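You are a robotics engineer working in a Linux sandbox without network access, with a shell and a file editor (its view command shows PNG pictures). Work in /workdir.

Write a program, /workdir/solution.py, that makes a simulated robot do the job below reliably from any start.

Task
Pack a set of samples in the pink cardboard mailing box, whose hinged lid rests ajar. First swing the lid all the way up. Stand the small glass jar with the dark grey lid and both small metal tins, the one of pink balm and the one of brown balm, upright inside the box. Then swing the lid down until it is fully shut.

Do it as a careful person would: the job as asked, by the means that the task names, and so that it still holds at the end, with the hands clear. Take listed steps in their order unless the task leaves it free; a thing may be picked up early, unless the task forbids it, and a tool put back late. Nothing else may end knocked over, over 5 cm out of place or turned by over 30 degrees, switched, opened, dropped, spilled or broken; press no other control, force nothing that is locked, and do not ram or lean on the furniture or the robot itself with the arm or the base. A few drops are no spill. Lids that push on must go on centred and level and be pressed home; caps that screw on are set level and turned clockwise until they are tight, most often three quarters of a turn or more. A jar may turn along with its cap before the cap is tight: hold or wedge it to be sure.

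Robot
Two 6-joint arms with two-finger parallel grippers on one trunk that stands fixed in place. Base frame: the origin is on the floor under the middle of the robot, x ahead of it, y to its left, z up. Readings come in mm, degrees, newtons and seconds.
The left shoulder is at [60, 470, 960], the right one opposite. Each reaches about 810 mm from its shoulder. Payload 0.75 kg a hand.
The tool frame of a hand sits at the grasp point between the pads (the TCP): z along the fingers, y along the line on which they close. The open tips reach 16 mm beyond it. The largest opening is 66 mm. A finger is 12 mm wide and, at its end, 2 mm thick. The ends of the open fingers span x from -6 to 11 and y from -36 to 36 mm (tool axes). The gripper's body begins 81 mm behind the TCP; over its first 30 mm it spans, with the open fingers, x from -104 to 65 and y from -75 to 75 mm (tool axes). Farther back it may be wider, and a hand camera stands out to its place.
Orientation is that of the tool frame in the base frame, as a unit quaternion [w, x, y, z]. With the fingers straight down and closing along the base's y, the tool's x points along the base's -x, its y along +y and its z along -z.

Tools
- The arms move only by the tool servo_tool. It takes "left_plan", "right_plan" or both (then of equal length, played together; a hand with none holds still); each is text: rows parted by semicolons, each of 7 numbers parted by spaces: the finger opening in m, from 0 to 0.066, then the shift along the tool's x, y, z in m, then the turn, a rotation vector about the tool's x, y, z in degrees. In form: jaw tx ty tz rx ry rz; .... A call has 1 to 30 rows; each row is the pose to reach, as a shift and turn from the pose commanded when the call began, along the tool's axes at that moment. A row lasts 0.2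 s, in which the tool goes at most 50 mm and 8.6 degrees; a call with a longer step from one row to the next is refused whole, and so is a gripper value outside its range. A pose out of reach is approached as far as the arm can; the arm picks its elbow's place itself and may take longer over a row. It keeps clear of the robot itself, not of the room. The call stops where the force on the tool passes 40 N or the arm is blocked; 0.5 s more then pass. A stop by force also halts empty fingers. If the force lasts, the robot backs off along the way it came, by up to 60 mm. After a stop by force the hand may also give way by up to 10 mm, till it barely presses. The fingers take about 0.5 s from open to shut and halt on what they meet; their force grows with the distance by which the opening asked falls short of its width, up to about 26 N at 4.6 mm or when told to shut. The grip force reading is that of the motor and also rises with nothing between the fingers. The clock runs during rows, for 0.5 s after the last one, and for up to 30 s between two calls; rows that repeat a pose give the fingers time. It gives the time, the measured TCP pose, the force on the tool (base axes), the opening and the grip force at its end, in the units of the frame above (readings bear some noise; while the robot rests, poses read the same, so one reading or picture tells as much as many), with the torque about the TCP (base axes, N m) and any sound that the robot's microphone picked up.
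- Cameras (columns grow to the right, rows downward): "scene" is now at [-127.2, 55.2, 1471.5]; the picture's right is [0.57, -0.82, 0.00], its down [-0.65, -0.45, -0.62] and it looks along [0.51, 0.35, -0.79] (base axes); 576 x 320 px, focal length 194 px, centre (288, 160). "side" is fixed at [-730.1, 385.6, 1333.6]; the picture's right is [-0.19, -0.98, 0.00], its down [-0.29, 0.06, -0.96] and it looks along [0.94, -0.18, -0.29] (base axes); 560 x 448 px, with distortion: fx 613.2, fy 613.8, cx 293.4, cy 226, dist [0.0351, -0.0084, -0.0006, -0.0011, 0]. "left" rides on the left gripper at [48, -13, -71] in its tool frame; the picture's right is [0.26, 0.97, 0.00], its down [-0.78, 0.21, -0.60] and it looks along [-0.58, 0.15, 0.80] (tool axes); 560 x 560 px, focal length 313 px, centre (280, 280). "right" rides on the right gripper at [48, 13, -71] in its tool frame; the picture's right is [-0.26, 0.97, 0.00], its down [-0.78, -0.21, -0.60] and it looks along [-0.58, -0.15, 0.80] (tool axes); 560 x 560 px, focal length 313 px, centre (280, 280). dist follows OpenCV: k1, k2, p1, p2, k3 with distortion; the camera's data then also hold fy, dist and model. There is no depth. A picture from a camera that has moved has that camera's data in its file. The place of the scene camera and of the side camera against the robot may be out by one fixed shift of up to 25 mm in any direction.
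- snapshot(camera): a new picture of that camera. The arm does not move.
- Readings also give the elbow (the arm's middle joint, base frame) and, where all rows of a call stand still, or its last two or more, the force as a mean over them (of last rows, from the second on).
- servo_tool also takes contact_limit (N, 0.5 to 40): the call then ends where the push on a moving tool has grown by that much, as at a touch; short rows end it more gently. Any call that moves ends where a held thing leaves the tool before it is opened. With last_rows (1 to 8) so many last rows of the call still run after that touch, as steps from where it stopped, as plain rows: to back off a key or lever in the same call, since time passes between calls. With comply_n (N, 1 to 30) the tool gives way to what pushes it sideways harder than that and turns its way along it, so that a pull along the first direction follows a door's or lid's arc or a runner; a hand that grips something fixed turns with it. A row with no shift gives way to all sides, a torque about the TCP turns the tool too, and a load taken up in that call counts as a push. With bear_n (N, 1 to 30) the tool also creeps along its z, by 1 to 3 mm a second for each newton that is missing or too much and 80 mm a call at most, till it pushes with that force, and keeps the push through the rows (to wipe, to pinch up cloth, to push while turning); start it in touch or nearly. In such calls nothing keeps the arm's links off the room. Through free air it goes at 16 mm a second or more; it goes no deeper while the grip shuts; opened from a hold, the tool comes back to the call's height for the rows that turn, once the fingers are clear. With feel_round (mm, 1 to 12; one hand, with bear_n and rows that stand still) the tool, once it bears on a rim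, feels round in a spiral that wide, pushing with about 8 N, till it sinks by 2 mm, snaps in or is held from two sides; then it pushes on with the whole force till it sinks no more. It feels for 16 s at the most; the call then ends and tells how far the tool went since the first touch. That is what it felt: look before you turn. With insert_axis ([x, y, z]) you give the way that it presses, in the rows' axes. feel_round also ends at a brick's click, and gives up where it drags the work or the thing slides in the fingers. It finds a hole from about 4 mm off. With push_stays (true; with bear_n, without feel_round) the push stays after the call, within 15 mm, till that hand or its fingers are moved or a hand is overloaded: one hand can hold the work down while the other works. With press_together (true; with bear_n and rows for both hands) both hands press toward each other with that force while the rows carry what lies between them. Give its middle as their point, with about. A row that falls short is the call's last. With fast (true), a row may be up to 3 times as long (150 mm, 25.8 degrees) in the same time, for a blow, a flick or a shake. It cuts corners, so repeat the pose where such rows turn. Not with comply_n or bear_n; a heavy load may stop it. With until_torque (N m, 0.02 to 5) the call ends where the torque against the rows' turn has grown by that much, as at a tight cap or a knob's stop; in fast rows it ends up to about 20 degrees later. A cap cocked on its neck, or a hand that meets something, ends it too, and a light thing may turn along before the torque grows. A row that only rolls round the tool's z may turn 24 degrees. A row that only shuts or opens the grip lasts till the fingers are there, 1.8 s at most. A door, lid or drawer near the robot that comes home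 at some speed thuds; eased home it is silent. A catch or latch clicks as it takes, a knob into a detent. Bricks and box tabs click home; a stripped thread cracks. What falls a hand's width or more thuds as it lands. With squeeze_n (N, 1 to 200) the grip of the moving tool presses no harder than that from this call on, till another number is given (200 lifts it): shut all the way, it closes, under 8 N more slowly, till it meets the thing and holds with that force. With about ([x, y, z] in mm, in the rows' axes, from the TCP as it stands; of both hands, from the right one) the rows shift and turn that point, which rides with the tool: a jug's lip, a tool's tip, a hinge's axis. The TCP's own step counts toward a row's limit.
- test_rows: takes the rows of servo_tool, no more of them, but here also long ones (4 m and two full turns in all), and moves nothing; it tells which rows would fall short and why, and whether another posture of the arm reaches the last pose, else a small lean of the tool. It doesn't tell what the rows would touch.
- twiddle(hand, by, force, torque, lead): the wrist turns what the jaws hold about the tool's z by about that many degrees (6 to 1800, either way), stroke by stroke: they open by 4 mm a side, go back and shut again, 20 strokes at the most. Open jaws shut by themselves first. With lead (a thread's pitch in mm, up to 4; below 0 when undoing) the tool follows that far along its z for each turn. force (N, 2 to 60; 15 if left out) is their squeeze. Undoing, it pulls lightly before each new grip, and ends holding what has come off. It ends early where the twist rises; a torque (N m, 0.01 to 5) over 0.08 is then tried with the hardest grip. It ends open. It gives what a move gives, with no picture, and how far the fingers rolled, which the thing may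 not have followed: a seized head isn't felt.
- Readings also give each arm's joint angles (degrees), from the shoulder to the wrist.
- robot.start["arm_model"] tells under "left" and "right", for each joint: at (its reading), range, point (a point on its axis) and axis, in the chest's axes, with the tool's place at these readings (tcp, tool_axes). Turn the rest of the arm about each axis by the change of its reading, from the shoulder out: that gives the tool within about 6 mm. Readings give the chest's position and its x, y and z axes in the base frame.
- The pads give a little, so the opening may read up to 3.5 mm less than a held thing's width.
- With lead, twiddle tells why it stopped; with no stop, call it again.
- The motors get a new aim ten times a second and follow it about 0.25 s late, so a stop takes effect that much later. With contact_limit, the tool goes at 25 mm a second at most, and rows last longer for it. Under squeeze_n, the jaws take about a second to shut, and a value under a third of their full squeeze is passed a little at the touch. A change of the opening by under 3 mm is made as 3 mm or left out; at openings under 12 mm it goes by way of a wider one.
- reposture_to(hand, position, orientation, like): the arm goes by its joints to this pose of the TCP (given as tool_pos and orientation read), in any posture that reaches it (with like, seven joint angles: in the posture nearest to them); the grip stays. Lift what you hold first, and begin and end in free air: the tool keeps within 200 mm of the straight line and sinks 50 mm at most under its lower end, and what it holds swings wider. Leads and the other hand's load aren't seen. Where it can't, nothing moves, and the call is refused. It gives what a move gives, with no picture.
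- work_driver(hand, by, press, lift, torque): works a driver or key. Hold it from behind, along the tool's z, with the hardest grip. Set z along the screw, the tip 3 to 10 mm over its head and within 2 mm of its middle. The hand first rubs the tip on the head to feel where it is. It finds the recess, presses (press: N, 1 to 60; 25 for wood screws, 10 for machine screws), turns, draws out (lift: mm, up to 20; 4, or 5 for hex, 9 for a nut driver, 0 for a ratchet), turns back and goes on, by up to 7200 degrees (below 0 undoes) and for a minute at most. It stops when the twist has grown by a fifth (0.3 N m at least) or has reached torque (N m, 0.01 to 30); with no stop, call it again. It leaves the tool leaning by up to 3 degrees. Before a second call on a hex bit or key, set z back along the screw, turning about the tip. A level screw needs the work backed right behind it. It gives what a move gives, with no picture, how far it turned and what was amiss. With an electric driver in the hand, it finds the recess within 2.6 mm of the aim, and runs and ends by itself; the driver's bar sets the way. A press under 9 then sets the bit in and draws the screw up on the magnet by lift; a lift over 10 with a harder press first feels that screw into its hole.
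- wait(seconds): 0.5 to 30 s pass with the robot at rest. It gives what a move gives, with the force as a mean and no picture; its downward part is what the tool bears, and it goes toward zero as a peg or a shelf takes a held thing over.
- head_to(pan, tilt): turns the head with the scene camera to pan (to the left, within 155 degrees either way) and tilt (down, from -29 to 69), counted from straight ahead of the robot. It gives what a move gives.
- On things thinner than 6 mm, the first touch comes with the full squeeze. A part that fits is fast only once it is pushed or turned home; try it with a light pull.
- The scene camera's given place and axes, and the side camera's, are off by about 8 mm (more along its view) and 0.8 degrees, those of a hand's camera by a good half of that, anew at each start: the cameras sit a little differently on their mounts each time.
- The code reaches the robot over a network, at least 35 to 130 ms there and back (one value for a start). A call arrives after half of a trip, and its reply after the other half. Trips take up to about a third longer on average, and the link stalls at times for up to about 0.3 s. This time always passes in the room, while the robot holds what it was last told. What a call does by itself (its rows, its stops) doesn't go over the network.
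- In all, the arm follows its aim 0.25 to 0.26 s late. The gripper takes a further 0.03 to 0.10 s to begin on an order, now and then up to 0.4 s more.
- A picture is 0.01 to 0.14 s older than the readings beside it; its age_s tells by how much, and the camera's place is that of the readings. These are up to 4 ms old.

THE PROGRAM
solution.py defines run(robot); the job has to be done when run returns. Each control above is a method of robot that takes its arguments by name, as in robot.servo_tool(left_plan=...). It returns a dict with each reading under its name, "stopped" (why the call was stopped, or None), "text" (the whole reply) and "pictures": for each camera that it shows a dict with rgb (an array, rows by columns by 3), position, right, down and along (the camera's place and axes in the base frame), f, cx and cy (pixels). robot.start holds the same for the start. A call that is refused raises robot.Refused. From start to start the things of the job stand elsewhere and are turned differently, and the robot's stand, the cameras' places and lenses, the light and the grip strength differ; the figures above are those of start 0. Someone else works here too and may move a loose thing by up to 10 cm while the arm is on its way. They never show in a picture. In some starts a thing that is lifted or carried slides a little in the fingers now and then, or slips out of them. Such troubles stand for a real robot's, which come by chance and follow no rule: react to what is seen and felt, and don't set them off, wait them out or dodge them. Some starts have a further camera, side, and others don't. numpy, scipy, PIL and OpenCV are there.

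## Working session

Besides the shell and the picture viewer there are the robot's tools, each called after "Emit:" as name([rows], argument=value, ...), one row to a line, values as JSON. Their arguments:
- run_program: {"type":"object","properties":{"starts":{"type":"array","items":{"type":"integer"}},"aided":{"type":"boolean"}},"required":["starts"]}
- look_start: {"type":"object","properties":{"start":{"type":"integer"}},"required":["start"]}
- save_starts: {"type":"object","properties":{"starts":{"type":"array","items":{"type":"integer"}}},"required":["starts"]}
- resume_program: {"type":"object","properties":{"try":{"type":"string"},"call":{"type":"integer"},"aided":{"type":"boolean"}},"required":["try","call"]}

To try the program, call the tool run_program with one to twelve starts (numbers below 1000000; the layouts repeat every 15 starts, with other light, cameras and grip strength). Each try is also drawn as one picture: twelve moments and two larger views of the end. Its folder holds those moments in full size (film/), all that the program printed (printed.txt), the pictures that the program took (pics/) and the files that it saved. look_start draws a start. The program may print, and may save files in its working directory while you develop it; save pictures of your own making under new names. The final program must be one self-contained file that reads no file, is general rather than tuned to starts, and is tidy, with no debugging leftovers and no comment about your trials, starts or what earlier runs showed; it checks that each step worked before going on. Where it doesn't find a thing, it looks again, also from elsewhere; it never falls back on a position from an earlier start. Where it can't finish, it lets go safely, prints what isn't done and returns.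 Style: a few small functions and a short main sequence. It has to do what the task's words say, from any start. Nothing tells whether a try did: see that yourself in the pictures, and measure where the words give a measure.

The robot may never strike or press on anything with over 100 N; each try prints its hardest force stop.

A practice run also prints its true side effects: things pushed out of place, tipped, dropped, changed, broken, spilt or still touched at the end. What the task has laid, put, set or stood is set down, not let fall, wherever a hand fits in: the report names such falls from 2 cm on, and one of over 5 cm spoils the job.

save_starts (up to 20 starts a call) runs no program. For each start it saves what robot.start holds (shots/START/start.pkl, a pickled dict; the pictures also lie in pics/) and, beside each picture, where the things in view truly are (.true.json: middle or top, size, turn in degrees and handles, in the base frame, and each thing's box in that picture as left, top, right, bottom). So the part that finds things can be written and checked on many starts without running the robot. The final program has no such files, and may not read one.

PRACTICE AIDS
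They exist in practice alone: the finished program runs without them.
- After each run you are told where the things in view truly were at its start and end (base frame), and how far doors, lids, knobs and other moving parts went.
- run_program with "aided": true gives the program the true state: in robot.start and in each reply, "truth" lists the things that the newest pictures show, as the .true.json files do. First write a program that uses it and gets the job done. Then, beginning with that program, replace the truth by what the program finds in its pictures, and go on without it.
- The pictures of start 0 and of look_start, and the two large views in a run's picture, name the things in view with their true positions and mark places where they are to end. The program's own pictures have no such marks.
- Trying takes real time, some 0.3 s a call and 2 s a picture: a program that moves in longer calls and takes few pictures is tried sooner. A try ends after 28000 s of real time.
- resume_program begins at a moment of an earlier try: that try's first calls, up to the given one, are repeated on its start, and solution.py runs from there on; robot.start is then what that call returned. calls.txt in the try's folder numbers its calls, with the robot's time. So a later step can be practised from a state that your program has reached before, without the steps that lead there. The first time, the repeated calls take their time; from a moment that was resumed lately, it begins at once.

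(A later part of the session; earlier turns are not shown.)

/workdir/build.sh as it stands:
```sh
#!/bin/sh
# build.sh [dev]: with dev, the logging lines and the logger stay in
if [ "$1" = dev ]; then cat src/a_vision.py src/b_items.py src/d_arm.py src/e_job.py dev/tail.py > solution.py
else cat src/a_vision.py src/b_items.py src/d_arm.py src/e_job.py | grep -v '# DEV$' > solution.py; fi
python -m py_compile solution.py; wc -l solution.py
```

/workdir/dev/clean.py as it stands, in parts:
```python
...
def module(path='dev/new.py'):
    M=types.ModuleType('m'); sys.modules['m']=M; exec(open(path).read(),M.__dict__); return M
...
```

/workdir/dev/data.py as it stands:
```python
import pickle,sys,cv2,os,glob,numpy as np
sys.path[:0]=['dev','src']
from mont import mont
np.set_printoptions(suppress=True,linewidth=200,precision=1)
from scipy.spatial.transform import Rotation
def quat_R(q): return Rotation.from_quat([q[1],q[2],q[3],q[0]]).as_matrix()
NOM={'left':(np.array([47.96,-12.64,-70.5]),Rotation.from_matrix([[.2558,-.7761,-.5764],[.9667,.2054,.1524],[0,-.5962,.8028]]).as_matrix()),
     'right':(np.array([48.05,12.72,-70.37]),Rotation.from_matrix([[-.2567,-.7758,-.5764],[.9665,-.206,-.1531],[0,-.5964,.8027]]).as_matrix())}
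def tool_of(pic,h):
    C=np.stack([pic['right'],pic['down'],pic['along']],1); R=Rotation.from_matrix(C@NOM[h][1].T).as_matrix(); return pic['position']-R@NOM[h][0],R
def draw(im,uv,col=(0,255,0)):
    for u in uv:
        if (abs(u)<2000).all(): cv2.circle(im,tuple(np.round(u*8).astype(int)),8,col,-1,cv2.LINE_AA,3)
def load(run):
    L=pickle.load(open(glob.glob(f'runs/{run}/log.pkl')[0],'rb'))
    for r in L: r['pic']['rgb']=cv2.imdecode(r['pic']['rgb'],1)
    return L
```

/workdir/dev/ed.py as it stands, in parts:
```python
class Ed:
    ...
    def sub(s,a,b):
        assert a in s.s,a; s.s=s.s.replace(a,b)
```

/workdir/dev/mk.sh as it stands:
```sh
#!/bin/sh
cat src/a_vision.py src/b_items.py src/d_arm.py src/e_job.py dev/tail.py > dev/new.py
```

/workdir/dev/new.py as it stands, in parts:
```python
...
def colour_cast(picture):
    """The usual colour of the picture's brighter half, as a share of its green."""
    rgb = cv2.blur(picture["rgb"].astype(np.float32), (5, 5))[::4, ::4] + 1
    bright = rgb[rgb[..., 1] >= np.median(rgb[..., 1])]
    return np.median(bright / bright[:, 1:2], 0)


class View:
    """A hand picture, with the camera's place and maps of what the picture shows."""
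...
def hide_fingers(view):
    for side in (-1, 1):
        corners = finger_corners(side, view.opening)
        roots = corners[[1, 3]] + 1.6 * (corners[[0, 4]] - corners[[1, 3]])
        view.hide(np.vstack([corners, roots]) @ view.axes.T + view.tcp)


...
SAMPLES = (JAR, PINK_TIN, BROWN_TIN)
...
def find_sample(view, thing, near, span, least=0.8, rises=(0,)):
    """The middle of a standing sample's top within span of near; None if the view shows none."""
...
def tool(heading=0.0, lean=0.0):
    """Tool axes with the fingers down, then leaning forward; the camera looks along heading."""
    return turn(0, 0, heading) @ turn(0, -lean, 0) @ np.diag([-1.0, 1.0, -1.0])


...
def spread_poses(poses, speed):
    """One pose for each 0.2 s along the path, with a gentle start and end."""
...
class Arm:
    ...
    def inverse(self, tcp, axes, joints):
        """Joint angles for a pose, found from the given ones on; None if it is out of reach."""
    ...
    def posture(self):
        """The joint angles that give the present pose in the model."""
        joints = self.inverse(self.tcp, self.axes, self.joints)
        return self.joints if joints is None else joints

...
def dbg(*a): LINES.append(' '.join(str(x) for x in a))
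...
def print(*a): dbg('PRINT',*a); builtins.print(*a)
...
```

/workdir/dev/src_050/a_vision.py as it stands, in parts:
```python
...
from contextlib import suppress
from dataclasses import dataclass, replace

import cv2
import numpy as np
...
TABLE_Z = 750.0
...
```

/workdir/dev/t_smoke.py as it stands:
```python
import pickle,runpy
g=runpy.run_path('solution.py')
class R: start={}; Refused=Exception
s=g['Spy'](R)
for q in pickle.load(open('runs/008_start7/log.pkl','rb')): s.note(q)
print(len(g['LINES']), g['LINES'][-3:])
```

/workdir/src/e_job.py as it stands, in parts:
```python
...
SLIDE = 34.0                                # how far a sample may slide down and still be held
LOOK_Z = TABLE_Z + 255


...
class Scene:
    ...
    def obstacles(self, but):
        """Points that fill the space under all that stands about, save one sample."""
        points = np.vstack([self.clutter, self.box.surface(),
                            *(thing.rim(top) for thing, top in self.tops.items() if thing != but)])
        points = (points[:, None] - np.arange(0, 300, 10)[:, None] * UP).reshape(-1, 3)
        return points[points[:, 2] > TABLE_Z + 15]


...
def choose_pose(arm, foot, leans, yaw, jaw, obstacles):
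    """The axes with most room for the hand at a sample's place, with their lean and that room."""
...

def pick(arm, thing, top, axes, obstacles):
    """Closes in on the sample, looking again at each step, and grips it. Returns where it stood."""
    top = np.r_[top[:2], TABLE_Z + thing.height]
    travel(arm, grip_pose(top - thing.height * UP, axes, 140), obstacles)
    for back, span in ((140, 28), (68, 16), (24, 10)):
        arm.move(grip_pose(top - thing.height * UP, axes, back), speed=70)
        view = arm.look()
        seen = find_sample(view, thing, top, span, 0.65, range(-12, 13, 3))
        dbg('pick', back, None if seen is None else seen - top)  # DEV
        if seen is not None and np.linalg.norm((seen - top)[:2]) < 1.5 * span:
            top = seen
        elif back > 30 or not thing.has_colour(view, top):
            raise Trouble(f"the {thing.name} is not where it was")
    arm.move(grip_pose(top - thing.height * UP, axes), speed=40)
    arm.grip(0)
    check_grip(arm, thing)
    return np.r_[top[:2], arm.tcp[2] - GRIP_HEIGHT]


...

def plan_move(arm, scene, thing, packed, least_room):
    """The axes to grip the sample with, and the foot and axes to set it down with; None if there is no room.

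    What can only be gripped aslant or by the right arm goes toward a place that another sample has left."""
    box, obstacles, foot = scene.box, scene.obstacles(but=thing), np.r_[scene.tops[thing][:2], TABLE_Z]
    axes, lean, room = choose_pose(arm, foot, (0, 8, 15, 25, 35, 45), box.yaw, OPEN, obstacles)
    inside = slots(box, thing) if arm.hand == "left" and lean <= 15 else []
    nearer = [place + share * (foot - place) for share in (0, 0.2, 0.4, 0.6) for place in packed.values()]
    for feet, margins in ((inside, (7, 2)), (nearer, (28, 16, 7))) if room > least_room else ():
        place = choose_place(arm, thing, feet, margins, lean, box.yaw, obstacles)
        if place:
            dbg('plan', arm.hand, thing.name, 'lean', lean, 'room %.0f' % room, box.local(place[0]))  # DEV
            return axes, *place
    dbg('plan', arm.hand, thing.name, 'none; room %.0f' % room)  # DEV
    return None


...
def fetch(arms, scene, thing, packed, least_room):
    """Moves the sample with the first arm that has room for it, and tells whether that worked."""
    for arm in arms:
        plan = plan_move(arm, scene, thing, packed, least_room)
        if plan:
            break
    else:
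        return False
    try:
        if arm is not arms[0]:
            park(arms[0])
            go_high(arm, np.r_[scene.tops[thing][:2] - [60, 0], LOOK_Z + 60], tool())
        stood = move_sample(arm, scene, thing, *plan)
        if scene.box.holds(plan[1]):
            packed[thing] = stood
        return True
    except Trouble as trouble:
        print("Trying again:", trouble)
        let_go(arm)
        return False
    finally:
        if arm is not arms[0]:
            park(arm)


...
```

```bash
cd /workdir && cat dev/t_fake.py | head -30; sed -n 108,135p runs/050_start363/calls.txt | tr '\n' ';'; cat > dev/t_363.py <<'E'
import sys; sys.path.insert(0,'dev')
from clean import *
M=module(); np.set_printoptions(precision=1,suppress=True)
class R: start=pickle.load(open('shots/3/start.pkl','rb'))
a=M.Arm(R,'left'); print(a.limits.T)
j=a.posture()
def go(poses,j):
    for p in M.spread_poses(poses,110):
        k=a.inverse(*p,j)
        if k is None: print('fail at',p[0],j); return j
        j=k
    print(poses[-1][0],j); return j
p0=(a.tcp,a.axes); p1=(np.array([330,100,1000.]),M.tool(-80,20)); p2=(np.array([293,-146,785.]),M.tool(-86,45))
j=go([p0,p1],j); j=go([p1,p2],j)
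for h in (-86,-71,-56,-101,-116,-131,-146):
    print(h,end=' '); go([p2,(np.array([310,-140,821.]),M.tool(-86,45)),(np.array([300,110,821.]),M.tool(h,45))],j)
E
python dev/t_363.py
```

```text
"""dry run of the lid moves on an ideal arm"""
from t_close import *
dbg=lambda *a:None
for st in (0,2,3,4):
    start=pickle.load(open(f'shots/{st}/start.pkl','rb'))
    class R: Refused=Exception
    R.start=start; arm=Arm(R,'left'); J=[]
    def play(commands):
        for c in commands:
            arm.joints=arm.inverse(*c,arm.joints); J.append(arm.joints)
        arm.command=commands[-1]; arm.tcp,arm.axes=commands[-1]
    arm.play=play; arm.lag[:]=0; arm.LAG=arm.LAG*0
    class V:
        def changed(s,**k): return s
    arm.look=V; sys.modules["t_close"].recheck_box=lambda v,b,*a:b
    for foot in ({0:[(400,330),(400,430),(450,230)],2:[(450,330),(550,330)],3:[(350,330),(340,320)],4:[(350,380),(340,390),(350,470),(370,450)]}[st]):
        box=Box(np.r_[foot,750.],0.,29.3)
        try:
            go_high(arm,np.r_[box.point([-10,135,0])[:2],LOOK_Z],tool(-80,20)); J.clear(); open_lid(arm,box); A=np.array(J); ax=arm.axes[:,2]
            go_high(arm,np.r_[box.point([-10,135,0])[:2],LOOK_Z],tool(-80,20)); shut_lid(arm,replace(box,lid=130)); B=np.array(J)
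            print(foot,ax,A.min(0).round(),A.max(0).round(),'step',np.abs(np.diff(B,axis=0)).max(0).round())
        except Trouble as e: print(foot,e)
108 146.8 s servo_tool;109 148.0 s servo_tool;110 149.2 s servo_tool;111 150.4 s servo_tool;112 151.6 s servo_tool;113 152.8 s servo_tool;114 154.0 s servo_tool;115 156.4 s servo_tool;116 157.4 s servo_tool;117 158.6 s servo_tool;118 160.2 s servo_tool;119 161.2 s servo_tool;120 163.0 s servo_tool;121 164.0 s servo_tool;122 169.2 s servo_tool;123 169.3 s snapshot;124 172.2 s servo_tool;125 172.3 s snapshot;126 173.7 s servo_tool;127 173.8 s snapshot;128 175.2 s servo_tool;129 175.2 s snapshot;130 176.7 s servo_tool;131 176.7 s snapshot;132 178.2 s servo_tool;133 178.3 s snapshot;134 179.7 s servo_tool;135 179.8 s snapshot;[[-175. -104.    2. -175. -105. -175.]
 [ 175.   70.  178.  175.  126.  175.]]
[ 330.  100. 1000.] [ 49.6   8.6  92.9  11.3  61.6 -34.4]
[ 293. -146.  785.] [ 64.9  53.   70.7  48.8  19.8 -62.4]
-86 [300. 110. 821.] [  43.6   20.9  127.9   99.6   28.9 -133.8]
-71 [300. 110. 821.] [  49.5   18.8  132.2  131.8   20.4 -149.3]
-56 fail at [301.2  79.8 821. ] [  58.4   22.9  123.8  167.3   11.9 -170.2]
-101 [300. 110. 821.] [  39.7   24.1  121.4   78.9   39.2 -128.1]
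-116 [300. 110. 821.] [  37.7   28.1  113.2   64.5   50.1 -127.1]
-131 [300. 110. 821.] [  37.3   32.7  103.9   53.6   61.1 -128.5]
-146 [300. 110. 821.] [  38.2   37.5   94.1   45.    72.  -131.6]
```

```bash
cd /workdir && cat > dev/t_cons.py <<'E'
"""how well the three looks of a pick agree"""
import sys,re,time; sys.path.insert(0,'dev')
from clean import *
A,B=module('dev/old_v4.py'),module('dev/new.py'); np.set_printoptions(precision=1,suppress=True)
num=lambda s:[float(x) for x in re.findall(r'-?\d+\.?\d*',s)]
R={}
for d in sorted(glob.glob('runs/0[23]*/dbg.txt'))[-36:]:
    run=d.split('/')[1]
    try: L=load(run)
    except Exception: continue
    if len(L)<30: continue
    cast=np.median([A.colour_cast(p['pic']) for p in L[:20] if p['hand']=='left'],0); E={}
    for line in open(d):
        w=line.split()
        if len(w)==3 and w[1]=='look': i=int(w[2])
        elif w and w[0]=='plan': k=next(j for j,t in enumerate(A.SAMPLES) if t.name in line); E={}
        elif w and w[0]=='pick' and 'None' not in line and L[i]['hand']=='left':
            q=L[i]; b=int(w[1]); v=A.View(q['pic'],cast,q['tcp'],q['tilt']@q['axes'],q['mount'],q['opening']); A.hide_fingers(v)
            top=q['tcp']+q['axes']@(A.PAD_MIDDLE+[0,0,b]); top[2]+=A.SAMPLES[k].height-22; span={140:28,68:16,24:10}[b]
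            E[b]=A.find_sample(v,A.SAMPLES[k],top,span,.65),B.find_sample(v,B.SAMPLES[k],top,span,.65,range(-12,13,3))
            if b==24 and len(E)==3 and all(x is not None for e in E.values() for x in e):
                R.setdefault(min(k,1),[]).append([[np.linalg.norm((E[c][m]-E[24][m])[:2]) for c in (140,68)]+[abs(E[68][m][2]-E[24][m][2]),np.linalg.norm(E[24][0]-E[24][1])] for m in (0,1)])
for k in R: r=np.array(R[k]); print(['jar','tin'][k],len(r),'mean old',r[:,0].mean(0),'new',r[:,1].mean(0),'max old',r[:,0].max(0),'new',r[:,1].max(0))
E
python dev/t_cons.py
```

```text
jar 36 mean old [5.9 2.2 0.8 0.3] new [6.  2.1 0.6 0.3] max old [12.5  6.   5.9  5.3] new [12.7  4.3  4.3  5.3]
tin 107 mean old [6.1 2.3 0.8 0.4] new [5.7 2.1 0.8 0.4] max old [51.4 57.7  4.  13.1] new [52.6 59.3  5.9 13.1]
```

```bash
cd /workdir && ./build.sh dev && python dev/t_smoke.py 2>&1 | tail -3
```

```text
1103 solution.py
34 ['      TRUE tin1 [400. 264. 774.] 54.0 0', '      TRUE sample jar [400. 380. 777.] -75.0 0', '      TRUE pink mailer [402. 329. 780.] -90.0 0']
```

Emit:
run_program(starts=[375,378])

```text
start 375: the program ran to its end; ended at 353 s after 252 calls; force stops 0; side effects: none; picture: runs/051_start375/film.png
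truly, at the start (base frame, mm): pink mailer lid middle [403.0, 330.0, 847.0], turned to 29.3 degrees (shut 0.0, open 130.0); sample jar middle [360.0, 110.0, 774.0], turned -90.0 degrees; pink mailer inside top [400.0, 330.0, 753.0], turned -90.0 degrees; balm tin middle [368.0, -82.0, 771.0], turned 149.0 degrees; balm tin middle [365.0, 191.0, 771.0], turned 0.0 degrees; glass cleaner spray trigger middle [430.0, -253.0, 975.0], turned to -0.0 degrees (shut 0.0, open 20.0); glass cleaner spray middle [430.0, -290.0, 885.0], turned -90.0 degrees; card reader middle [480.0, -460.0, 761.0], turned -78.0 degrees; pink mailer middle [400.0, 330.0, 780.0], turned -90.0 degrees; airbrush compressor vent valve middle [643.0, -150.0, 939.0], turned to 0.0 degrees (shut 0.0, open 90.0); card reader charger middle [730.0, -450.0, 768.0], turned -90.0 degrees; eye shadow palette lid middle [556.0, 546.0, 805.0], turned to 105.0 degrees (shut 0.0, open 125.0); airbrush compressor power switch middle [596.0, -111.0, 898.0], slid to 0.0 (shut 0.0, open 18.0); eye shadow palette middle [500.0, 540.0, 756.0], turned -84.0 degrees
truly, at the end (base frame, mm): pink mailer lid middle [404.0, 326.0, 812.0], turned to -0.0 degrees (shut 0.0, open 130.0); sample jar middle [403.0, 381.0, 777.0], turned -106.0 degrees; balm tin middle [406.0, 320.0, 774.0], turned -124.0 degrees; balm tin middle [406.0, 266.0, 774.0], turned 7.0 degrees; lid middle [403.0, 381.0, 798.0], turned -106.0 degrees; pink mailer middle [410.0, 326.0, 780.0], turned -90.0 degrees; eye shadow palette lid middle [556.0, 546.0, 805.0], turned to 105.0 degrees (shut 0.0, open 125.0); eye shadow palette middle [500.0, 540.0, 756.0], turned -84.0 degrees; glass cleaner spray trigger middle [430.0, -253.0, 975.0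], turned to -0.0 degrees (shut 0.0, open 20.0); lip gloss middle [480.0, 690.0, 802.0], turned -90.0 degrees; glass cleaner spray middle [430.0, -290.0, 885.0], turned -90.0 degrees; lip gloss middle [450.0, 730.0, 802.0], turned -90.0 degrees; bulb mirror middle [740.0, 470.0, 985.0], turned -90.0 degrees; bulb mirror power switch middle [666.0, 619.0, 800.0], slid to 0.0 (shut 0.0, open 18.0); lip gloss middle [480.0, 770.0, 802.0], turned -90.0 degrees; card reader middle [480.0, -460.0, 761.0], turned -78.0 degrees
truly, parts that move: pink mailer lid turns from 0 (shut) to 130 (open) degrees: 29.3 at the start, -0 to 130 on the way, -0 at the end; glass cleaner spray trigger turns from 0 (shut) to 20 (open) degrees: -0 at the start, -0 to -0 on the way, -0 at the end; airbrush compressor vent valve turns from 0 (shut) to 90 (open) degrees: 0 at the start, 0 to 0 on the way, 0 at the end; eye shadow palette lid turns from 0 (shut) to 125 (open) degrees: 105 at the start, 105 to 105 on the way, 105 at the end; airbrush compressor power switch slides from 0 (shut) to 18 (open) mm: 0 at the start, 0 to 0 on the way, 0 at the end; bulb mirror power switch slides from 0 (shut) to 18 (open) mm: 0 at the start, 0 to 0 on the way, 0 at the end; airbrush air slider slides from 0 (shut) to 18 (open) mm: 0 at the start, 0 to 0 on the way, 0 at the end; mirror table blushers drawer slides from 0 (shut) to 330 (open) mm: 0 at the start, 0 to 0 on the way, 0 at the end
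Trying again: the tin of brown balm is not where it was
Done: the samples stand in the box and its lid is shut.

start 378: the program ran to its end; ended at 417 s after 308 calls; force stops 0; side effects: none; picture: runs/051_start378/film.png
truly, at the start (base frame, mm): pink mailer lid middle [353.0, 330.0, 847.0], turned to 29.3 degrees (shut 0.0, open 130.0); sample jar middle [310.0, 110.0, 774.0], turned -90.0 degrees; pink mailer inside top [350.0, 330.0, 753.0], turned -90.0 degrees; balm tin middle [303.0, -160.0, 771.0], turned -17.0 degrees; balm tin middle [310.0, 182.0, 771.0], turned 83.0 degrees; glass cleaner spray trigger middle [380.0, -253.0, 975.0], turned to -0.0 degrees (shut 0.0, open 20.0); glass cleaner spray middle [380.0, -290.0, 885.0], turned -90.0 degrees; card reader middle [430.0, -460.0, 761.0], turned -78.0 degrees; pink mailer middle [350.0, 330.0, 780.0], turned -90.0 degrees; lid middle [310.0, 110.0, 795.0], turned -90.0 degrees; airbrush compressor vent valve middle [593.0, -150.0, 939.0], turned to 0.0 degrees (shut 0.0, open 90.0); card reader charger middle [680.0, -450.0, 768.0], turned -90.0 degrees; airbrush compressor power switch middle [546.0, -111.0, 898.0], slid to 0.0 (shut 0.0, open 18.0); eye shadow palette lid middle [506.0, 546.0, 805.0], turned to 105.0 degrees (shut 0.0, open 125.0); eye shadow palette middle [450.0, 540.0, 756.0], turned -84.0 degrees; airbrush air slider middle [454.0, 17.0, 864.0], slid to 0.0 (shut 0.0, open 18.0)
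truly, at the end (base frame, mm): pink mailer lid middle [335.0, 327.0, 812.0], turned to -0.0 degrees (shut 0.0, open 130.0); sample jar middle [343.0, 385.0, 777.0], turned -95.0 degrees; balm tin middle [350.0, 266.0, 774.0], turned -26.0 degrees; balm tin middle [346.0, 325.0, 774.0], turned 82.0 degrees; lid middle [343.0, 385.0, 798.0], turned -95.0 degrees; glass cleaner spray trigger middle [380.0, -253.0, 975.0], turned to -0.0 degrees (shut 0.0, open 20.0); pink mailer middle [341.0, 327.0, 780.0], turned -89.0 degrees; eye shadow palette lid middle [506.0, 546.0, 805.0], turned to 105.0 degrees (shut 0.0, open 125.0); eye shadow palette middle [450.0, 540.0, 756.0], turned -84.0 degrees; lip gloss middle [430.0, 690.0, 802.0], turned -90.0 degrees; glass cleaner spray middle [380.0, -290.0, 885.0], turned -90.0 degrees; lip gloss middle [400.0, 730.0, 802.0], turned -90.0 degrees; card reader middle [430.0, -460.0, 761.0], turned -78.0 degrees; bulb mirror middle [690.0, 470.0, 985.0], turned -90.0 degrees; lip gloss middle [430.0, 770.0, 802.0], turned -90.0 degrees; microfibre cloth middle [535.0, 167.0, 753.0], its own corners [[462.0, 246.0, 754.0], [458.0, 99.0, 753.0], [605.0, 91.0, 755.0], [609.0, 238.0, 754.0]], 100% lying open
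truly, parts that move: pink mailer lid turns from 0 (shut) to 130 (open) degrees: 29.3 at the start, -0 to 130 on the way, -0 at the end; glass cleaner spray trigger turns from 0 (shut) to 20 (open) degrees: -0 at the start, -0 to -0 on the way, -0 at the end; airbrush compressor vent valve turns from 0 (shut) to 90 (open) degrees: 0 at the start, 0 to 0 on the way, 0 at the end; airbrush compressor power switch slides from 0 (shut) to 18 (open) mm: 0 at the start, 0 to 0 on the way, 0 at the end; eye shadow palette lid turns from 0 (shut) to 125 (open) degrees: 105 at the start, 105 to 105 on the way, 105 at the end; airbrush air slider slides from 0 (shut) to 18 (open) mm: 0 at the start, 0 to 0 on the way, 0 at the end; mirror table blushers drawer slides from 0 (shut) to 330 (open) mm: 0 at the start, 0 to 0 on the way, 0 at the end
Trying again: the left arm cannot reach [303. -22. 821.]
Trying again: the tin of pink balm is not where it was
Done: the samples stand in the box and its lid is shut.
```

```bash
cd /workdir && grep -v ' look \|TRUE\|^box\|^packed' runs/051_start378/dbg.txt | awk '/^plan/{n++} n>=2' | grep -v 'to \[.* 1005\. *\]' | cut -c1-170 | grep -v 'F[0-9] lid\|F1[0-9] lid' | head -60; grep -h '^plan' runs/*_start{3,18,108,213,228,318,333,348,378}/dbg.txt 2>/dev/null | grep pink | cut -c1-100 | sort | uniq -c | sort -rn | head -30
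```

```text
plan left tin of pink balm lean 45 room 26 [ -52.1 -211.4    1.2]
travel inward [0. 0. 0.] of 0, height 872
pick 140 [-35.8 -16.9  -3.9]
pick 68 [-3.9  0.9 -1.4]
   #96 l to [ 292.3 -147.9  785.1] h-86 err [-0.2 -0.3 -0.5] 0.2 w 64.5 F20 lid None
pick 24 [ 0.4 -3.1 -0.6]
   #98 l to [ 294.  -167.8  767.6] h-86 err [-1.8  0.  -0.9] 0.6 w 64.5 F23 lid None
travel inward [32.7  0.  30. ] of 33, height 821
travel inward [-0.4  9.2 30. ] of 3, height 821
   #103 l to [ 320.2 -152.6  848.5] h-86 err [-2.   3.9 -1.2] 1.7 w 39.6 F20 lid None
   #105 l to [ 294.  -167.8  801.8] h-86 err [-0.6  0.7 -3.7] 0.6 w 38.7 F23 lid None
   #109 l to [ 294.  -167.8  772.3] h-86 err [-1.7  0.9 -2.7] 0.4 w 38.7 F20 lid None
   #113 l to [ 292.7 -168.2  834.8] h-86 err [ 0.1 -1.6 -2.9] 0.2 w 53.7 F25 lid None
PRINT Trying again: the left arm cannot reach [303. -22. 821.]
   #115 l to [ 291.3 -150.7  878.5] h-86 err [ 2.  -2.5 -1.7] 0.3 w 65.7 F24 lid None
survey {' pink balm': array([ 334., -138.,  788.]), 'brown balm': array([322., 196., 788.]), 'glass jar': array([345., 392., 800.])} 489 [2.3 0.  0.7] [349.5 329.7 746.1]
plan left tin of pink balm lean 35 room 62 [ -54.5 -211.3    0.8]
travel inward [0. 0. 0.] of 0, height 888
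pick 140 [-25.  -18.6  -6.9]
   #144 l to [ 296.  -121.9  822. ] h-70 err [ 0.7  0.9 -0.8] 0.2 w 65.7 F22 lid None
pick 68 None
PRINT Trying again: the tin of pink balm is not where it was
   #147 l to [ 291.4 -107.3  868.7] h-70 err [-0.9 -0.5 -3. ] 0.3 w 65.7 F23 lid None
survey {' pink balm': array([332., -86., 788.]), 'brown balm': array([321., 191., 788.]), 'glass jar': array([347., 392., 800.])} 517 [ 0.8  0.  -0.6] [349.  329.6 745.9]
plan left tin of brown balm lean 0 room 27 [ 0. -4.  3.]
travel inward [0. 0. 0.] of 0, height 912
pick 140 [ 0.7 -2.8 -4.5]
pick 68 [-7.3 -2.2  3.2]
pick 24 [-2.6 -0.5  1.3]
travel inward [11.8  0.  30. ] of 12, height 877
recheck [1.9 3.8 1.9] -1.0 q1.00 n56
   #194 l to [351.  327.6 760.5] h-86 err [ 1.5 -0.8  8.1] 0.4 w 40.5 F32 lid None
survey {' pink balm': array([329., -87., 789.]), 'brown balm': array([352., 323., 792.]), 'glass jar': array([343., 390., 801.])} 428 [ 0.7  0.  -0.7] [344.1 327.5 746.9]
plan left tin of pink balm lean 25 room 35 [ -46.2 -210.2   -0. ]
travel inward [0. 0. 0.] of 0, height 900
pick 140 [-18.2 -10.9  -8.1]
pick 68 [-7.1  0.9  2.7]
   #226 l to [303.6 -88.6 789.3] h-86 err [-0.5 -0.   0.9] 0.4 w 66.0 F20 lid None
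pick 24 [-2.3  0.4  0.4]
   #228 l to [302.  -98.3 767.9] h-86 err [-0.2 -0.4  0.2] 0.4 w 66.0 F21 lid None
travel inward [16.8  0.  30. ] of 17, height 821
survey {' pink balm': array([339., 128., 788.]), 'brown balm': array([350., 323., 791.]), 'glass jar': array([340., 390., 800.])} 385 [1.2 0.  0.5] [343.9 327.9 746.3]
plan left tin of pink balm lean 0 room 37 [ -0. -61.   3.]
travel inward [0. 0. 0.] of 0, height 912
   #268 l to [339.  125.6 912. ] h-86 err [ 0.1  1.  -3.6] 0.5 w 66.0 F20 lid None
pick 140 [-2.4 -5.5 -3.2]
pick 68 [-6.7 -1.7  2.6]
pick 24 [-2.7 -0.   0.8]
travel inward [0. 0. 0.] of -7, height 885
recheck [3.4 4.3 2. ] -0.9 q0.98 n58
   #290 l to [350.7 269.6 762. ] h-86 err [ 0.4 -1.7  6.3] 0.3 w 41.4 F23 lid None
   #303 l to [260.4 320.5 824.3] h-86 err [ 2.8 -1.9  4.7] 0.5 w 65.1 F20 lid None
PRINT Done: the samples stand in the box and its lid is shut.
      2 plan left tin of pink balm lean 0 room 30 [ 0. -4.  3.]
      2 plan left tin of pink balm lean 0 room 28 [-0. -4.  3.]
      2 plan left tin of pink balm lean 0 room 26 [ 0. -4.  3.]
      1 plan tin of pink balm lean 35 room 45 inside False [ -26.6 -215.7    7.4]
      1 plan tin of pink balm lean 35 room 44 inside False [ -23.1 -215.6    3.3]
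      1 plan tin of pink balm lean 0 room 30 inside True [ 0. -4.  3.]
      1 plan tin of pink balm lean 0 room 27 inside True [-0. -4.  3.]
      1 plan right tin of pink balm lean 0 room 76 [ -50.2 -318.4    5.5]
      1 plan left tin of pink balm lean 45 room 31 [ -52.9 -213.9    1.4]
      1 plan left tin of pink balm lean 45 room 29 [ -52.5 -212.8    3.8]
      1 plan left tin of pink balm lean 45 room 26 [ -52.1 -211.4    1.2]
      1 plan left tin of pink balm lean 35 room 65 [ -57.7 -211.8    1. ]
      1 plan left tin of pink balm lean 35 room 63 [ -54.8 -212.     1.4]
      1 plan left tin of pink balm lean 35 room 62 [ -54.5 -211.3    0.8]
      1 plan left tin of pink balm lean 35 room 59 [ -56.3 -212.9    0.9]
      1 plan left tin of pink balm lean 35 room 59 [ -52.7 -213.2    0.7]
      1 plan left tin of pink balm lean 35 room 58 [ -50.2 -213.1    3.2]
      1 plan left tin of pink balm lean 35 room 56 [ -52.5 -213.7    5.1]
      1 plan left tin of pink balm lean 35 room 48 [ -52.5 -213.6    3.2]
      1 plan left tin of pink balm lean 35 room 47 [ -52.  -212.3    3.5]
      1 plan left tin of pink balm lean 25 room 35 [ -46.2 -210.2   -0. ]
      1 plan left tin of pink balm lean 0 room 37 [ -0. -61.   3.]
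      1 plan left tin of pink balm lean 0 room 32 [ 0. -4.  3.]
      1 plan left tin of pink balm lean 0 room 29 [-0. -4.  3.]
      1 plan left tin of pink balm lean 0 room 27 [-0. -4.  3.]
      1 plan left tin of pink balm lean 0 room 27 [ 0. -4.  3.]
      1 plan left tin of pink balm lean 0 room 24 [-0. -4.  3.]
      1 plan left tin of pink balm lean 0 room 22 [-0. -4.  3.]
```

```bash
cd /workdir && python - <<'E'
import glob,re,numpy as np
num=lambda s:[float(x) for x in re.findall(r'-?\d+\.?\d*',s)]
R=[]
for d in sorted(glob.glob('runs/0[1-5]*/dbg.txt')):
    run=d.split('/')[1]
    if int(run[:3])<16: continue
    for line in open(d):
        if line.startswith('plan') and 'lean' in line: plan=line
        if line.startswith('pick 140'):
            lean=num(plan.split('lean')[1])[0]
            R.append((run,lean,None if 'None' in line else num(line)[1:4],'pink' in plan,'right' in plan))
for lo,hi in ((0,8),(15,15),(25,25),(35,60)):
    e=np.array([np.hypot(*r[2][:2]) for r in R if r[2] and lo<=r[1]<=hi])
    print(lo,hi,len(e),np.percentile(e,[50,90,99,100]).round(1),'none',sum(r[2] is None for r in R if lo<=r[1]<=hi))
print([(r[0][4:],r[1],r[2]) for r in R if r[2] and np.hypot(*r[2][:2])>24])
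print([(r[0],r[1]) for r in R if r[2] is None])
E
grep -h '^survey' runs/051_start378/dbg.txt | head -2; grep '^box' runs/051_start378/dbg.txt | head -4 | cut -c1-90
```

```text
0 8 180 [ 6.6 12.  17.3 35.2] none 7
15 15 44 [ 6.7 13.  16.3 16.7] none 0
25 25 14 [13.3 20.6 27.9 28.9] none 0
35 60 25 [22.8 38.5 40.2 40.2] none 0
[('start108', 35.0, [-24.0, -13.5, -7.2]), ('start108', 35.0, [-24.0, -12.7, -7.8]), ('start134', 25.0, [12.6, 26.0, -4.7]), ('start213', 35.0, [-23.7, -19.7, -4.1]), ('start228', 45.0, [-32.5, -23.3, -6.5]), ('start228', 45.0, [-33.3, -22.6, -6.3]), ('start3', 35.0, [-25.8, -26.5, -7.1]), ('start108', 35.0, [-23.7, -13.3, -3.7]), ('start108', 35.0, [-24.1, -14.2, -3.9]), ('start228', 35.0, [-22.6, -16.4, -6.4]), ('start108', 35.0, [-24.6, -14.4, -4.0]), ('start338', 0.0, [-29.0, 20.0, 1.0]), ('start378', 45.0, [-35.8, -16.9, -3.9]), ('start378', 35.0, [-25.0, -18.6, -6.9])]
[('048_start338', 8.0), ('048_start338', 8.0), ('048_start338', 0.0), ('048_start338', 8.0), ('048_start338', 8.0), ('048_start338', 8.0), ('048_start338', 8.0)]
survey {'glass jar': array([320., 127., 796.]), ' pink balm': array([ 330., -147.,  787.]), 'brown balm': array([318., 192., 787.])} 566 [1.2 0.  4. ] [348.2 329.7 745.2]
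survey {' pink balm': array([ 333., -147.,  788.]), 'brown balm': array([321., 189., 788.]), 'glass jar': array([346., 391., 800.])} 489 [0.9 0.  0.1] [349.1 329.4 745.7]
box [341.1 328.5 745.5] -0.8 29.5 q0.97 n98 [-2.2 -2.9  0. ] ['-17:0.68:1438', '29:0.97:15
box [341.  328.6 745.7] -0.8 30.4 q0.96 n97 [-2.9 -2.3  0. ] ['-21:0.75:1936', '30:0.96:20
box [339.9 329.2 745.8] -0.4 131.4 q0.97 n142 [0.  0.4 0. ] ['9:0.79:1774', '32:0.73:1784'
box [338.9 328.6 745.2] -0.3 131.7 q0.96 n142 [0.  0.2 0. ] ['9:0.80:1767', '30:0.76:1790'
```

```bash
cd /workdir && grep -l 'cannot reach\|fell short' runs/*/printed.txt | tr '\n' ' '; echo; grep 'plan right' runs/*/dbg.txt | cut -c1-130; grep -h 'Trying\|Not done' runs/0[2-5]*/printed.txt | sed 's/[-0-9.]\+/N/g' | cut -c1-110 | sort | uniq -c | sort -rn; cat dev/force_right.py
```

```text
runs/011_start3/printed.txt runs/050_start363/printed.txt runs/051_start378/printed.txt 
runs/015_start3/dbg.txt:plan right tin of pink balm lean 0 room 76 [ -50.2 -318.4    5.5]
runs/018_start211/dbg.txt:plan right tin of pink balm none; room -99
runs/018_start222/dbg.txt:plan right tin of brown balm none; room -99
runs/029_start13/dbg.txt:plan right tin of pink balm none; room -99
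runs/029_start4/dbg.txt:plan right tin of pink balm none; room -99
runs/029_start4/dbg.txt:plan right tin of pink balm none; room -99
runs/038_start1092/dbg.txt:plan right tin of brown balm none; room -99
runs/044_start338/dbg.txt:plan right tin of pink balm none; room 20
runs/044_start338/dbg.txt:plan right tin of pink balm none; room 24
     25 Trying again: the left arm was stopped: stopped in row N (left hand): the held thing left the tool; the comman
     21 Trying again: the tin of brown balm is not where it was
     12 Trying again: the tin of pink balm is not where it was
     12 Trying again: the tin of brown balm is not in the fingers
      6 Trying again: test drop
      5 Trying again: the left arm was stopped: stopped in row N (left hand): the force on the tool passed its limit a
      2 Trying again: the left arm cannot reach [N N N]
      2 Trying again: the box is not where it was
      2 Not done: pack the samples, shut the lid (test over)N
      2 Not done: pack the samples, shut the lid (not set upright in the box: tin of brown balm)N
      2 Not done not set upright in the box: tin of brown balm
      1 Not done: shut the lid (the box is not to be seen)N
      1 Not done: pack the samples, shut the lid (not set upright in the box: tin of pink balm, tin of brown balm)N
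      1 Not done: pack the samples, shut the lid (not set upright in the box: tin of pink balm)N
      1 Not done: open the lid, pack the samples, shut the lid (the box is not to be seen)N

_plan=plan_move
def plan_move(arm,scene,thing,*a):
    return None if arm.hand=='left' and scene.tops[thing][1]<-90 else _plan(arm,scene,thing,*a)
```

```bash
cd /workdir && python - <<'E'
import sys; sys.path.insert(0,'dev')
from ed import Ed
with Ed('src/e_job.py') as e:
    e.sub('(0, 8, 15, 25, 35, 45)','(0, 8, 15, 25, 35)')
    e.sub('''def pick(arm, thing, top, axes, obstacles):
    """Closes in on the sample, looking again at each step, and grips it. Returns where it stood."""''','''def pick(arm, thing, top, doubt, axes, obstacles):
    """Closes in on the sample within doubt of top, looking at each step, and grips it. Returns where it stood."""''')
    e.sub('((140, 28), (68, 16), (24, 10))','((140, doubt), (68, 16), (24, 10))')
E
grep -n 'stood = pick' -B3 src/e_job.py
```

```text
315-def move_sample(arm, scene, thing, grip_axes, foot, axes):
316-    """Takes the sample to foot, or back to its place if the way fails. Returns where it stood."""
317-    obstacles = scene.obstacles(but=thing)
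318:    stood = pick(arm, thing, scene.tops[thing], grip_axes, obstacles)
```

```bash
cd /workdir && python - <<'E'
import sys; sys.path.insert(0,'dev')
from ed import Ed
with Ed('src/e_job.py') as e:
    e.sub('''    obstacles = scene.obstacles(but=thing)
    stood = pick(arm, thing, scene.tops[thing], grip_axes, obstacles)''','''    top, obstacles = scene.tops[thing], scene.obstacles(but=thing)
    doubt = max(28, 0.09 * np.linalg.norm(top - scene.box.foot))       # the survey is less sure far from the box
    stood = pick(arm, thing, top, doubt, grip_axes, obstacles)''')
    e.sub('def plan_move(arm, scene, thing, packed, least_room):','def plan_move(arm, leans, scene, thing, packed, least_room):')
    e.sub('choose_pose(arm, foot, (0, 8, 15, 25, 35), box.yaw','choose_pose(arm, foot, leans, box.yaw')
    e.sub('''    for arm in arms:
        plan = plan_move(arm, scene, thing, packed, least_room)''','''    for leans, arm in product(LEANS, arms):
        plan = plan_move(arm, leans, scene, thing, packed, least_room)''')
    e.sub('''LOOK_Z = TABLE_Z + 255
''','''LEANS = (0, 8, 15, 25, 35), (45,)           # of a grip: the usual ones, and the last resort
LOOK_Z = TABLE_Z + 255
''')
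with Ed('src/a_vision.py') as e:
    e.sub('from dataclasses import dataclass, replace\n','from dataclasses import dataclass, replace\nfrom itertools import product\n')
E
cat > dev/force_right.py <<'E'

_plan=plan_move
def plan_move(arm,leans,scene,thing,*a):
    return None if arm.hand=='left' and scene.tops[thing][1]<-50 else _plan(arm,leans,scene,thing,*a)
E
sed -n '/^def plan_move/,/^def move_sample/p' src/e_job.py; ./build.sh dev; python dev/t_smoke.py 2>&1 | tail -2; cat dev/force_right.py >> solution.py
```

```text
def plan_move(arm, leans, scene, thing, packed, least_room):
    """The axes to grip the sample with, and the foot and axes to set it down with; None if there is no room.

    What can only be gripped aslant or by the right arm goes toward a place that another sample has left."""
    box, obstacles, foot = scene.box, scene.obstacles(but=thing), np.r_[scene.tops[thing][:2], TABLE_Z]
    axes, lean, room = choose_pose(arm, foot, leans, box.yaw, OPEN, obstacles)
    inside = slots(box, thing) if arm.hand == "left" and lean <= 15 else []
    nearer = [place + share * (foot - place) for share in (0, 0.2, 0.4, 0.6) for place in packed.values()]
    for feet, margins in ((inside, (7, 2)), (nearer, (28, 16, 7))) if room > least_room else ():
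        place = choose_place(arm, thing, feet, margins, lean, box.yaw, obstacles)
        if place:
            dbg('plan', arm.hand, thing.name, 'lean', lean, 'room %.0f' % room, box.local(place[0]))  # DEV
            return axes, *place
    dbg('plan', arm.hand, thing.name, 'none; room %.0f' % room)  # DEV
    return None


def move_sample(arm, scene, thing, grip_axes, foot, axes):
1106 solution.py
34 ['      TRUE tin1 [400. 264. 774.] 54.0 0', '      TRUE sample jar [400. 380. 777.] -75.0 0', '      TRUE pink mailer [402. 329. 780.] -90.0 0']
```

Emit:
run_program(starts=[378], aided=true)

```text
start 378: the program ran to its end; ended at 348 s after 232 calls; force stops 0; side effects: none; picture: runs/052_start378/film.png
truly, at the start (base frame, mm): pink mailer lid middle [353.0, 330.0, 847.0], turned to 29.3 degrees (shut 0.0, open 130.0); sample jar middle [310.0, 110.0, 774.0], turned -90.0 degrees; pink mailer inside top [350.0, 330.0, 753.0], turned -90.0 degrees; balm tin middle [303.0, -160.0, 771.0], turned -17.0 degrees; balm tin middle [310.0, 182.0, 771.0], turned 83.0 degrees; glass cleaner spray trigger middle [380.0, -253.0, 975.0], turned to -0.0 degrees (shut 0.0, open 20.0); glass cleaner spray middle [380.0, -290.0, 885.0], turned -90.0 degrees; card reader middle [430.0, -460.0, 761.0], turned -78.0 degrees; pink mailer middle [350.0, 330.0, 780.0], turned -90.0 degrees; lid middle [310.0, 110.0, 795.0], turned -90.0 degrees; airbrush compressor vent valve middle [593.0, -150.0, 939.0], turned to 0.0 degrees (shut 0.0, open 90.0); card reader charger middle [680.0, -450.0, 768.0], turned -90.0 degrees; airbrush compressor power switch middle [546.0, -111.0, 898.0], slid to 0.0 (shut 0.0, open 18.0); eye shadow palette lid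 middle [506.0, 546.0, 805.0], turned to 105.0 degrees (shut 0.0, open 125.0); eye shadow palette middle [450.0, 540.0, 756.0], turned -84.0 degrees; airbrush air slider middle [454.0, 17.0, 864.0], slid to 0.0 (shut 0.0, open 18.0)
truly, at the end (base frame, mm): pink mailer lid middle [336.0, 326.0, 812.0], turned to -0.0 degrees (shut 0.0, open 130.0); sample jar middle [342.0, 384.0, 777.0], turned -89.0 degrees; balm tin middle [348.0, 325.0, 774.0], turned -99.0 degrees; balm tin middle [350.0, 267.0, 774.0], turned 82.0 degrees; lid middle [342.0, 384.0, 798.0], turned -89.0 degrees; glass cleaner spray trigger middle [380.0, -253.0, 975.0], turned to -0.0 degrees (shut 0.0, open 20.0); pink mailer middle [342.0, 326.0, 780.0], turned -89.0 degrees; eye shadow palette lid middle [506.0, 546.0, 805.0], turned to 105.0 degrees (shut 0.0, open 125.0); eye shadow palette middle [450.0, 540.0, 756.0], turned -84.0 degrees; glass cleaner spray middle [380.0, -290.0, 885.0], turned -90.0 degrees; lip gloss middle [430.0, 690.0, 802.0], turned -90.0 degrees; lip gloss middle [400.0, 730.0, 802.0], turned -90.0 degrees; card reader middle [430.0, -460.0, 761.0], turned -78.0 degrees; bulb mirror middle [690.0, 470.0, 985.0], turned -90.0 degrees; lip gloss middle [430.0, 770.0, 802.0], turned -90.0 degrees; microfibre cloth middle [535.0, 167.0, 753.0], its own corners [[462.0, 246.0, 754.0], [458.0, 99.0, 753.0], [605.0, 91.0, 755.0], [609.0, 238.0, 754.0]], 100% lying open
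truly, parts that move: pink mailer lid turns from 0 (shut) to 130 (open) degrees: 29.3 at the start, -0 to 130 on the way, -0 at the end; glass cleaner spray trigger turns from 0 (shut) to 20 (open) degrees: -0 at the start, -0 to -0 on the way, -0 at the end; airbrush compressor vent valve turns from 0 (shut) to 90 (open) degrees: 0 at the start, 0 to 0 on the way, 0 at the end; airbrush compressor power switch slides from 0 (shut) to 18 (open) mm: 0 at the start, 0 to 0 on the way, 0 at the end; eye shadow palette lid turns from 0 (shut) to 125 (open) degrees: 105 at the start, 105 to 105 on the way, 105 at the end; airbrush air slider slides from 0 (shut) to 18 (open) mm: 0 at the start, 0 to 0 on the way, 0 at the end; mirror table blushers drawer slides from 0 (shut) to 330 (open) mm: 0 at the start, 0 to 0 on the way, 0 at the end
Done: the samples stand in the box and its lid is shut.
```

```bash
cd /workdir && tail -5 solution.py && grep -v ' look \|^box\|^packed' runs/052_start378/dbg.txt | awk '/^plan/{n++} n>=2 && n<=4' | grep -v ' l to \[.* 1005\. *\]' | cut -c1-150 | head -70
```

```text
        pickle.dump(LOG,open('log.pkl','wb')); open('dbg.txt','w').write('\n'.join(LINES)+'\n')

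_plan=plan_move
def plan_move(arm,leans,scene,thing,*a):
    return None if arm.hand=='left' and scene.tops[thing][1]<-50 else _plan(arm,leans,scene,thing,*a)
plan right tin of pink balm lean 0 room 72 [ -50.  -315.6    1.7]
   #89 l to [ 280.   50. 1080.] h-80 err [-2.3  2.5 -4.1] 2.1 w 63.9 F9 lid 130.0
   #90 l to [ 280.   469.9 1090. ] h0 err [-0.3  0.4  3.1] 0.9 w 63.9 F14 lid 130.0
   #91 r to [ 271.8 -144.1 1065. ] h0 err [-0.1 -0.2 -2.1] 0.4 w 66.0 F19 lid 130.0
travel inward [0. 0. 0.] of 0, height 912
      TRUE mirror table blushers drawer [ 443. -250.  587.] None 0
   #92 r to [ 331.7 -142.1  912. ] h94 err [-1.5 -2.  -3.1] 0.6 w 66.0 F6 lid 130.0
   #93 r to [ 331.7 -142.1  912. ] h94 err [ 1.2  0.6 -0.2] 0.5 w 66.0 F8 lid 130.0
pick 140 [-29.9 -18.4   1.2]
   #95 r to [ 301.7 -160.5  841.2] h94 err [ 2.3 -0.8  1.4] 0.2 w 66.0 F8 lid 130.0
pick 68 [ 0.7  3.9 -2.5]
   #97 r to [ 302.4 -156.6  794.7] h94 err [ 0.5 -0.9  0.8] 0.2 w 66.0 F8 lid 130.0
pick 24 [ 0.1 -0.1  0.7]
   #99 r to [ 302.5 -156.7  771.4] h94 err [-0.5  0.5 -1.5] 0.4 w 66.0 F6 lid 130.0
      TRUE tin0 [ 301. -160.  771.] -17.0 0
travel inward [22.1  0.  30. ] of 22, height 821
      TRUE tin0 [ 322. -161.  796.] -14.0 1
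      TRUE tin0 [ 322. -161.  801.] -14.0 1
   #102 r to [ 322.9 -156.6  821. ] h94 err [-0.8 -0.4 -0.8] 0.9 w 40.2 F11 lid 130.0
      TRUE tin0 [321.   6. 798.] 1.0 1
      TRUE tin0 [322.   7. 801.] 1.0 1
   #104 r to [319.7  13.  821. ] h109 err [ 0.5 -2.1 -1. ] 0.7 w 40.2 F19 lid 130.0
      TRUE tin0 [320.   9. 783.] 1.0 1
   #105 r to [319.7  13.  802.3] h109 err [-0.4 -0.7 -1.2] 0.5 w 40.2 F8 lid 130.0
      TRUE tin0 [320.   9. 777.] 1.0 1
   #106 r to [319.7  13.  796.1] h109 err [-0.4 -0.7 -0.6] 0.5 w 40.2 F5 lid 130.0
      TRUE tin0 [320.   8. 771.] 1.0 1
   #107 r to [319.7  13.  790.5] h109 err [-1.  -1.4 -0.7] 0.6 w 40.2 F6 lid 130.0
   #108 r to [319.7  13.  784.8] h109 err [-0.1 -0.4  4.5] 0.3 w 40.2 F9 lid 130.0
      TRUE tin0 [322.  10. 771.] 1.0 0
   #109 r to [319.7  13.  779.8] h109 err [0.4 0.6 7.6] 0.2 w 40.5 F13 lid 130.0
   #110 r to [319.7  13.  774.8] h109 err [0.4 1.1 7.9] 0.2 w 40.5 F12 lid 130.0
   #111 r to [319.7  13.  769.8] h109 err [0.9 1.4 8.9] 0.4 w 40.2 F21 lid 130.0
   #112 r to [320.6  14.4 778.7] h109 err [-0.1  0.1  0. ] 0.1 w 40.2 F7 lid 130.0
   #114 r to [319.9  14.5 848.6] h109 err [ 0.8 -0.1 -3.8] 0.6 w 54.3 F9 lid 130.0
   #116 r to [308.9  -7.6 960. ] h110 err [-0.5 -0.7  1.5] 0.3 w 66.0 F9 lid 130.0
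   #117 r to [ 273.1  -58.9 1080. ] h110 err [ 0.4 -0.7  2.9] 0.3 w 66.0 F11 lid 130.0
   #118 r to [ 280.  -470.1 1090. ] h0 err [-1.9 -0.6  5.3] 1.4 w 66.0 F11 lid 130.0
survey {' pink balm': array([342.,  23., 788.]), 'brown balm': array([321., 191., 788.]), 'glass jar': array([345., 391., 800.])} 552 [ 0.7  0.  -0.4]
plan left tin of pink balm lean 8 room 23 [-0. -4.  3.]
travel inward [0. 0. 0.] of 0, height 911
   #141 l to [325.   17.  910.9] h18 err [-0.1 -2.1  1.2] 0.7 w 63.9 F12 lid 130.0
   #142 l to [325.   17.  910.9] h18 err [-0.2  0.1 -0.5] 0.2 w 63.9 F7 lid 130.0
pick 140 [-7.6 -8.5  1.2]
   #144 l to [326.9  11.7 840.8] h18 err [ 0.  -2.7  0.5] 0.5 w 63.9 F8 lid 130.0
pick 68 [-6.8 -1.8  0.2]
   #146 l to [325.9  11.9 797.5] h18 err [-1.4 -0.8  0.5] 0.4 w 63.9 F7 lid 130.0
pick 24 [-2.3 -0.5 -0.2]
   #148 l to [326.7  12.5 773.6] h18 err [-1.4 -0.2  0. ] 0.5 w 63.9 F6 lid 130.0
travel inward [0. 0. 0.] of -3, height 877
      TRUE tin0 [319.  12. 869.] 1.0 1
      TRUE tin0 [320.  11. 877.] 1.0 1
   #151 l to [326.4  13.9 877. ] h19 err [-1.   0.4  0.3] 1.0 w 40.5 F10 lid 130.0
      TRUE tin0 [347. 397. 875.] -100.0 9
   #152 l to [344. 396. 877.] h-87 err [1.5 0.2 5.1] 1.2 w 40.2 F13 lid 130.0
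recheck [1.2 0.9 1.7] -0.9 q0.95 n55
      TRUE tin0 [350. 325. 876.] -100.0 8
   #154 l to [349.4 325.1 882.1] h-87 err [ 0.2 -0.1  1.3] 0.3 w 40.2 F12 lid 130.0
      TRUE tin0 [352. 328. 799.] -99.0 8
   #155 l to [349.4 325.1 806.8] h-87 err [ 1.1 -0.3 -0.2] 0.1 w 40.2 F7 lid 130.0
      TRUE tin0 [351. 328. 794.] -99.0 8
   #156 l to [349.4 325.1 801.6] h-87 err [-0.2  0.2  0.2] 0.1 w 40.2 F6 lid 130.0
      TRUE tin0 [351. 329. 789.] -99.0 7
   #157 l to [349.4 325.1 796.6] h-87 err [ 0.1  0.3 -0.7] 0.1 w 40.2 F7 lid 130.0
      TRUE tin0 [351. 329. 783.] -99.0 7
   #158 l to [349.4 325.1 790.9] h-87 err [ 0.2  0.1 -0.4] 0.1 w 40.2 F7 lid 130.0
      TRUE tin0 [351. 329. 778.] -99.0 7
   #159 l to [349.4 325.1 785.5] h-87 err [0.2 0.2 0.3] 0.1 w 40.2 F6 lid 130.0
      TRUE tin0 [352. 328. 775.] -99.0 3
   #160 l to [349.4 325.1 780.5] h-87 err [ 0.7 -0.2  1.6] 0.3 w 40.2 F9 lid 130.0
```

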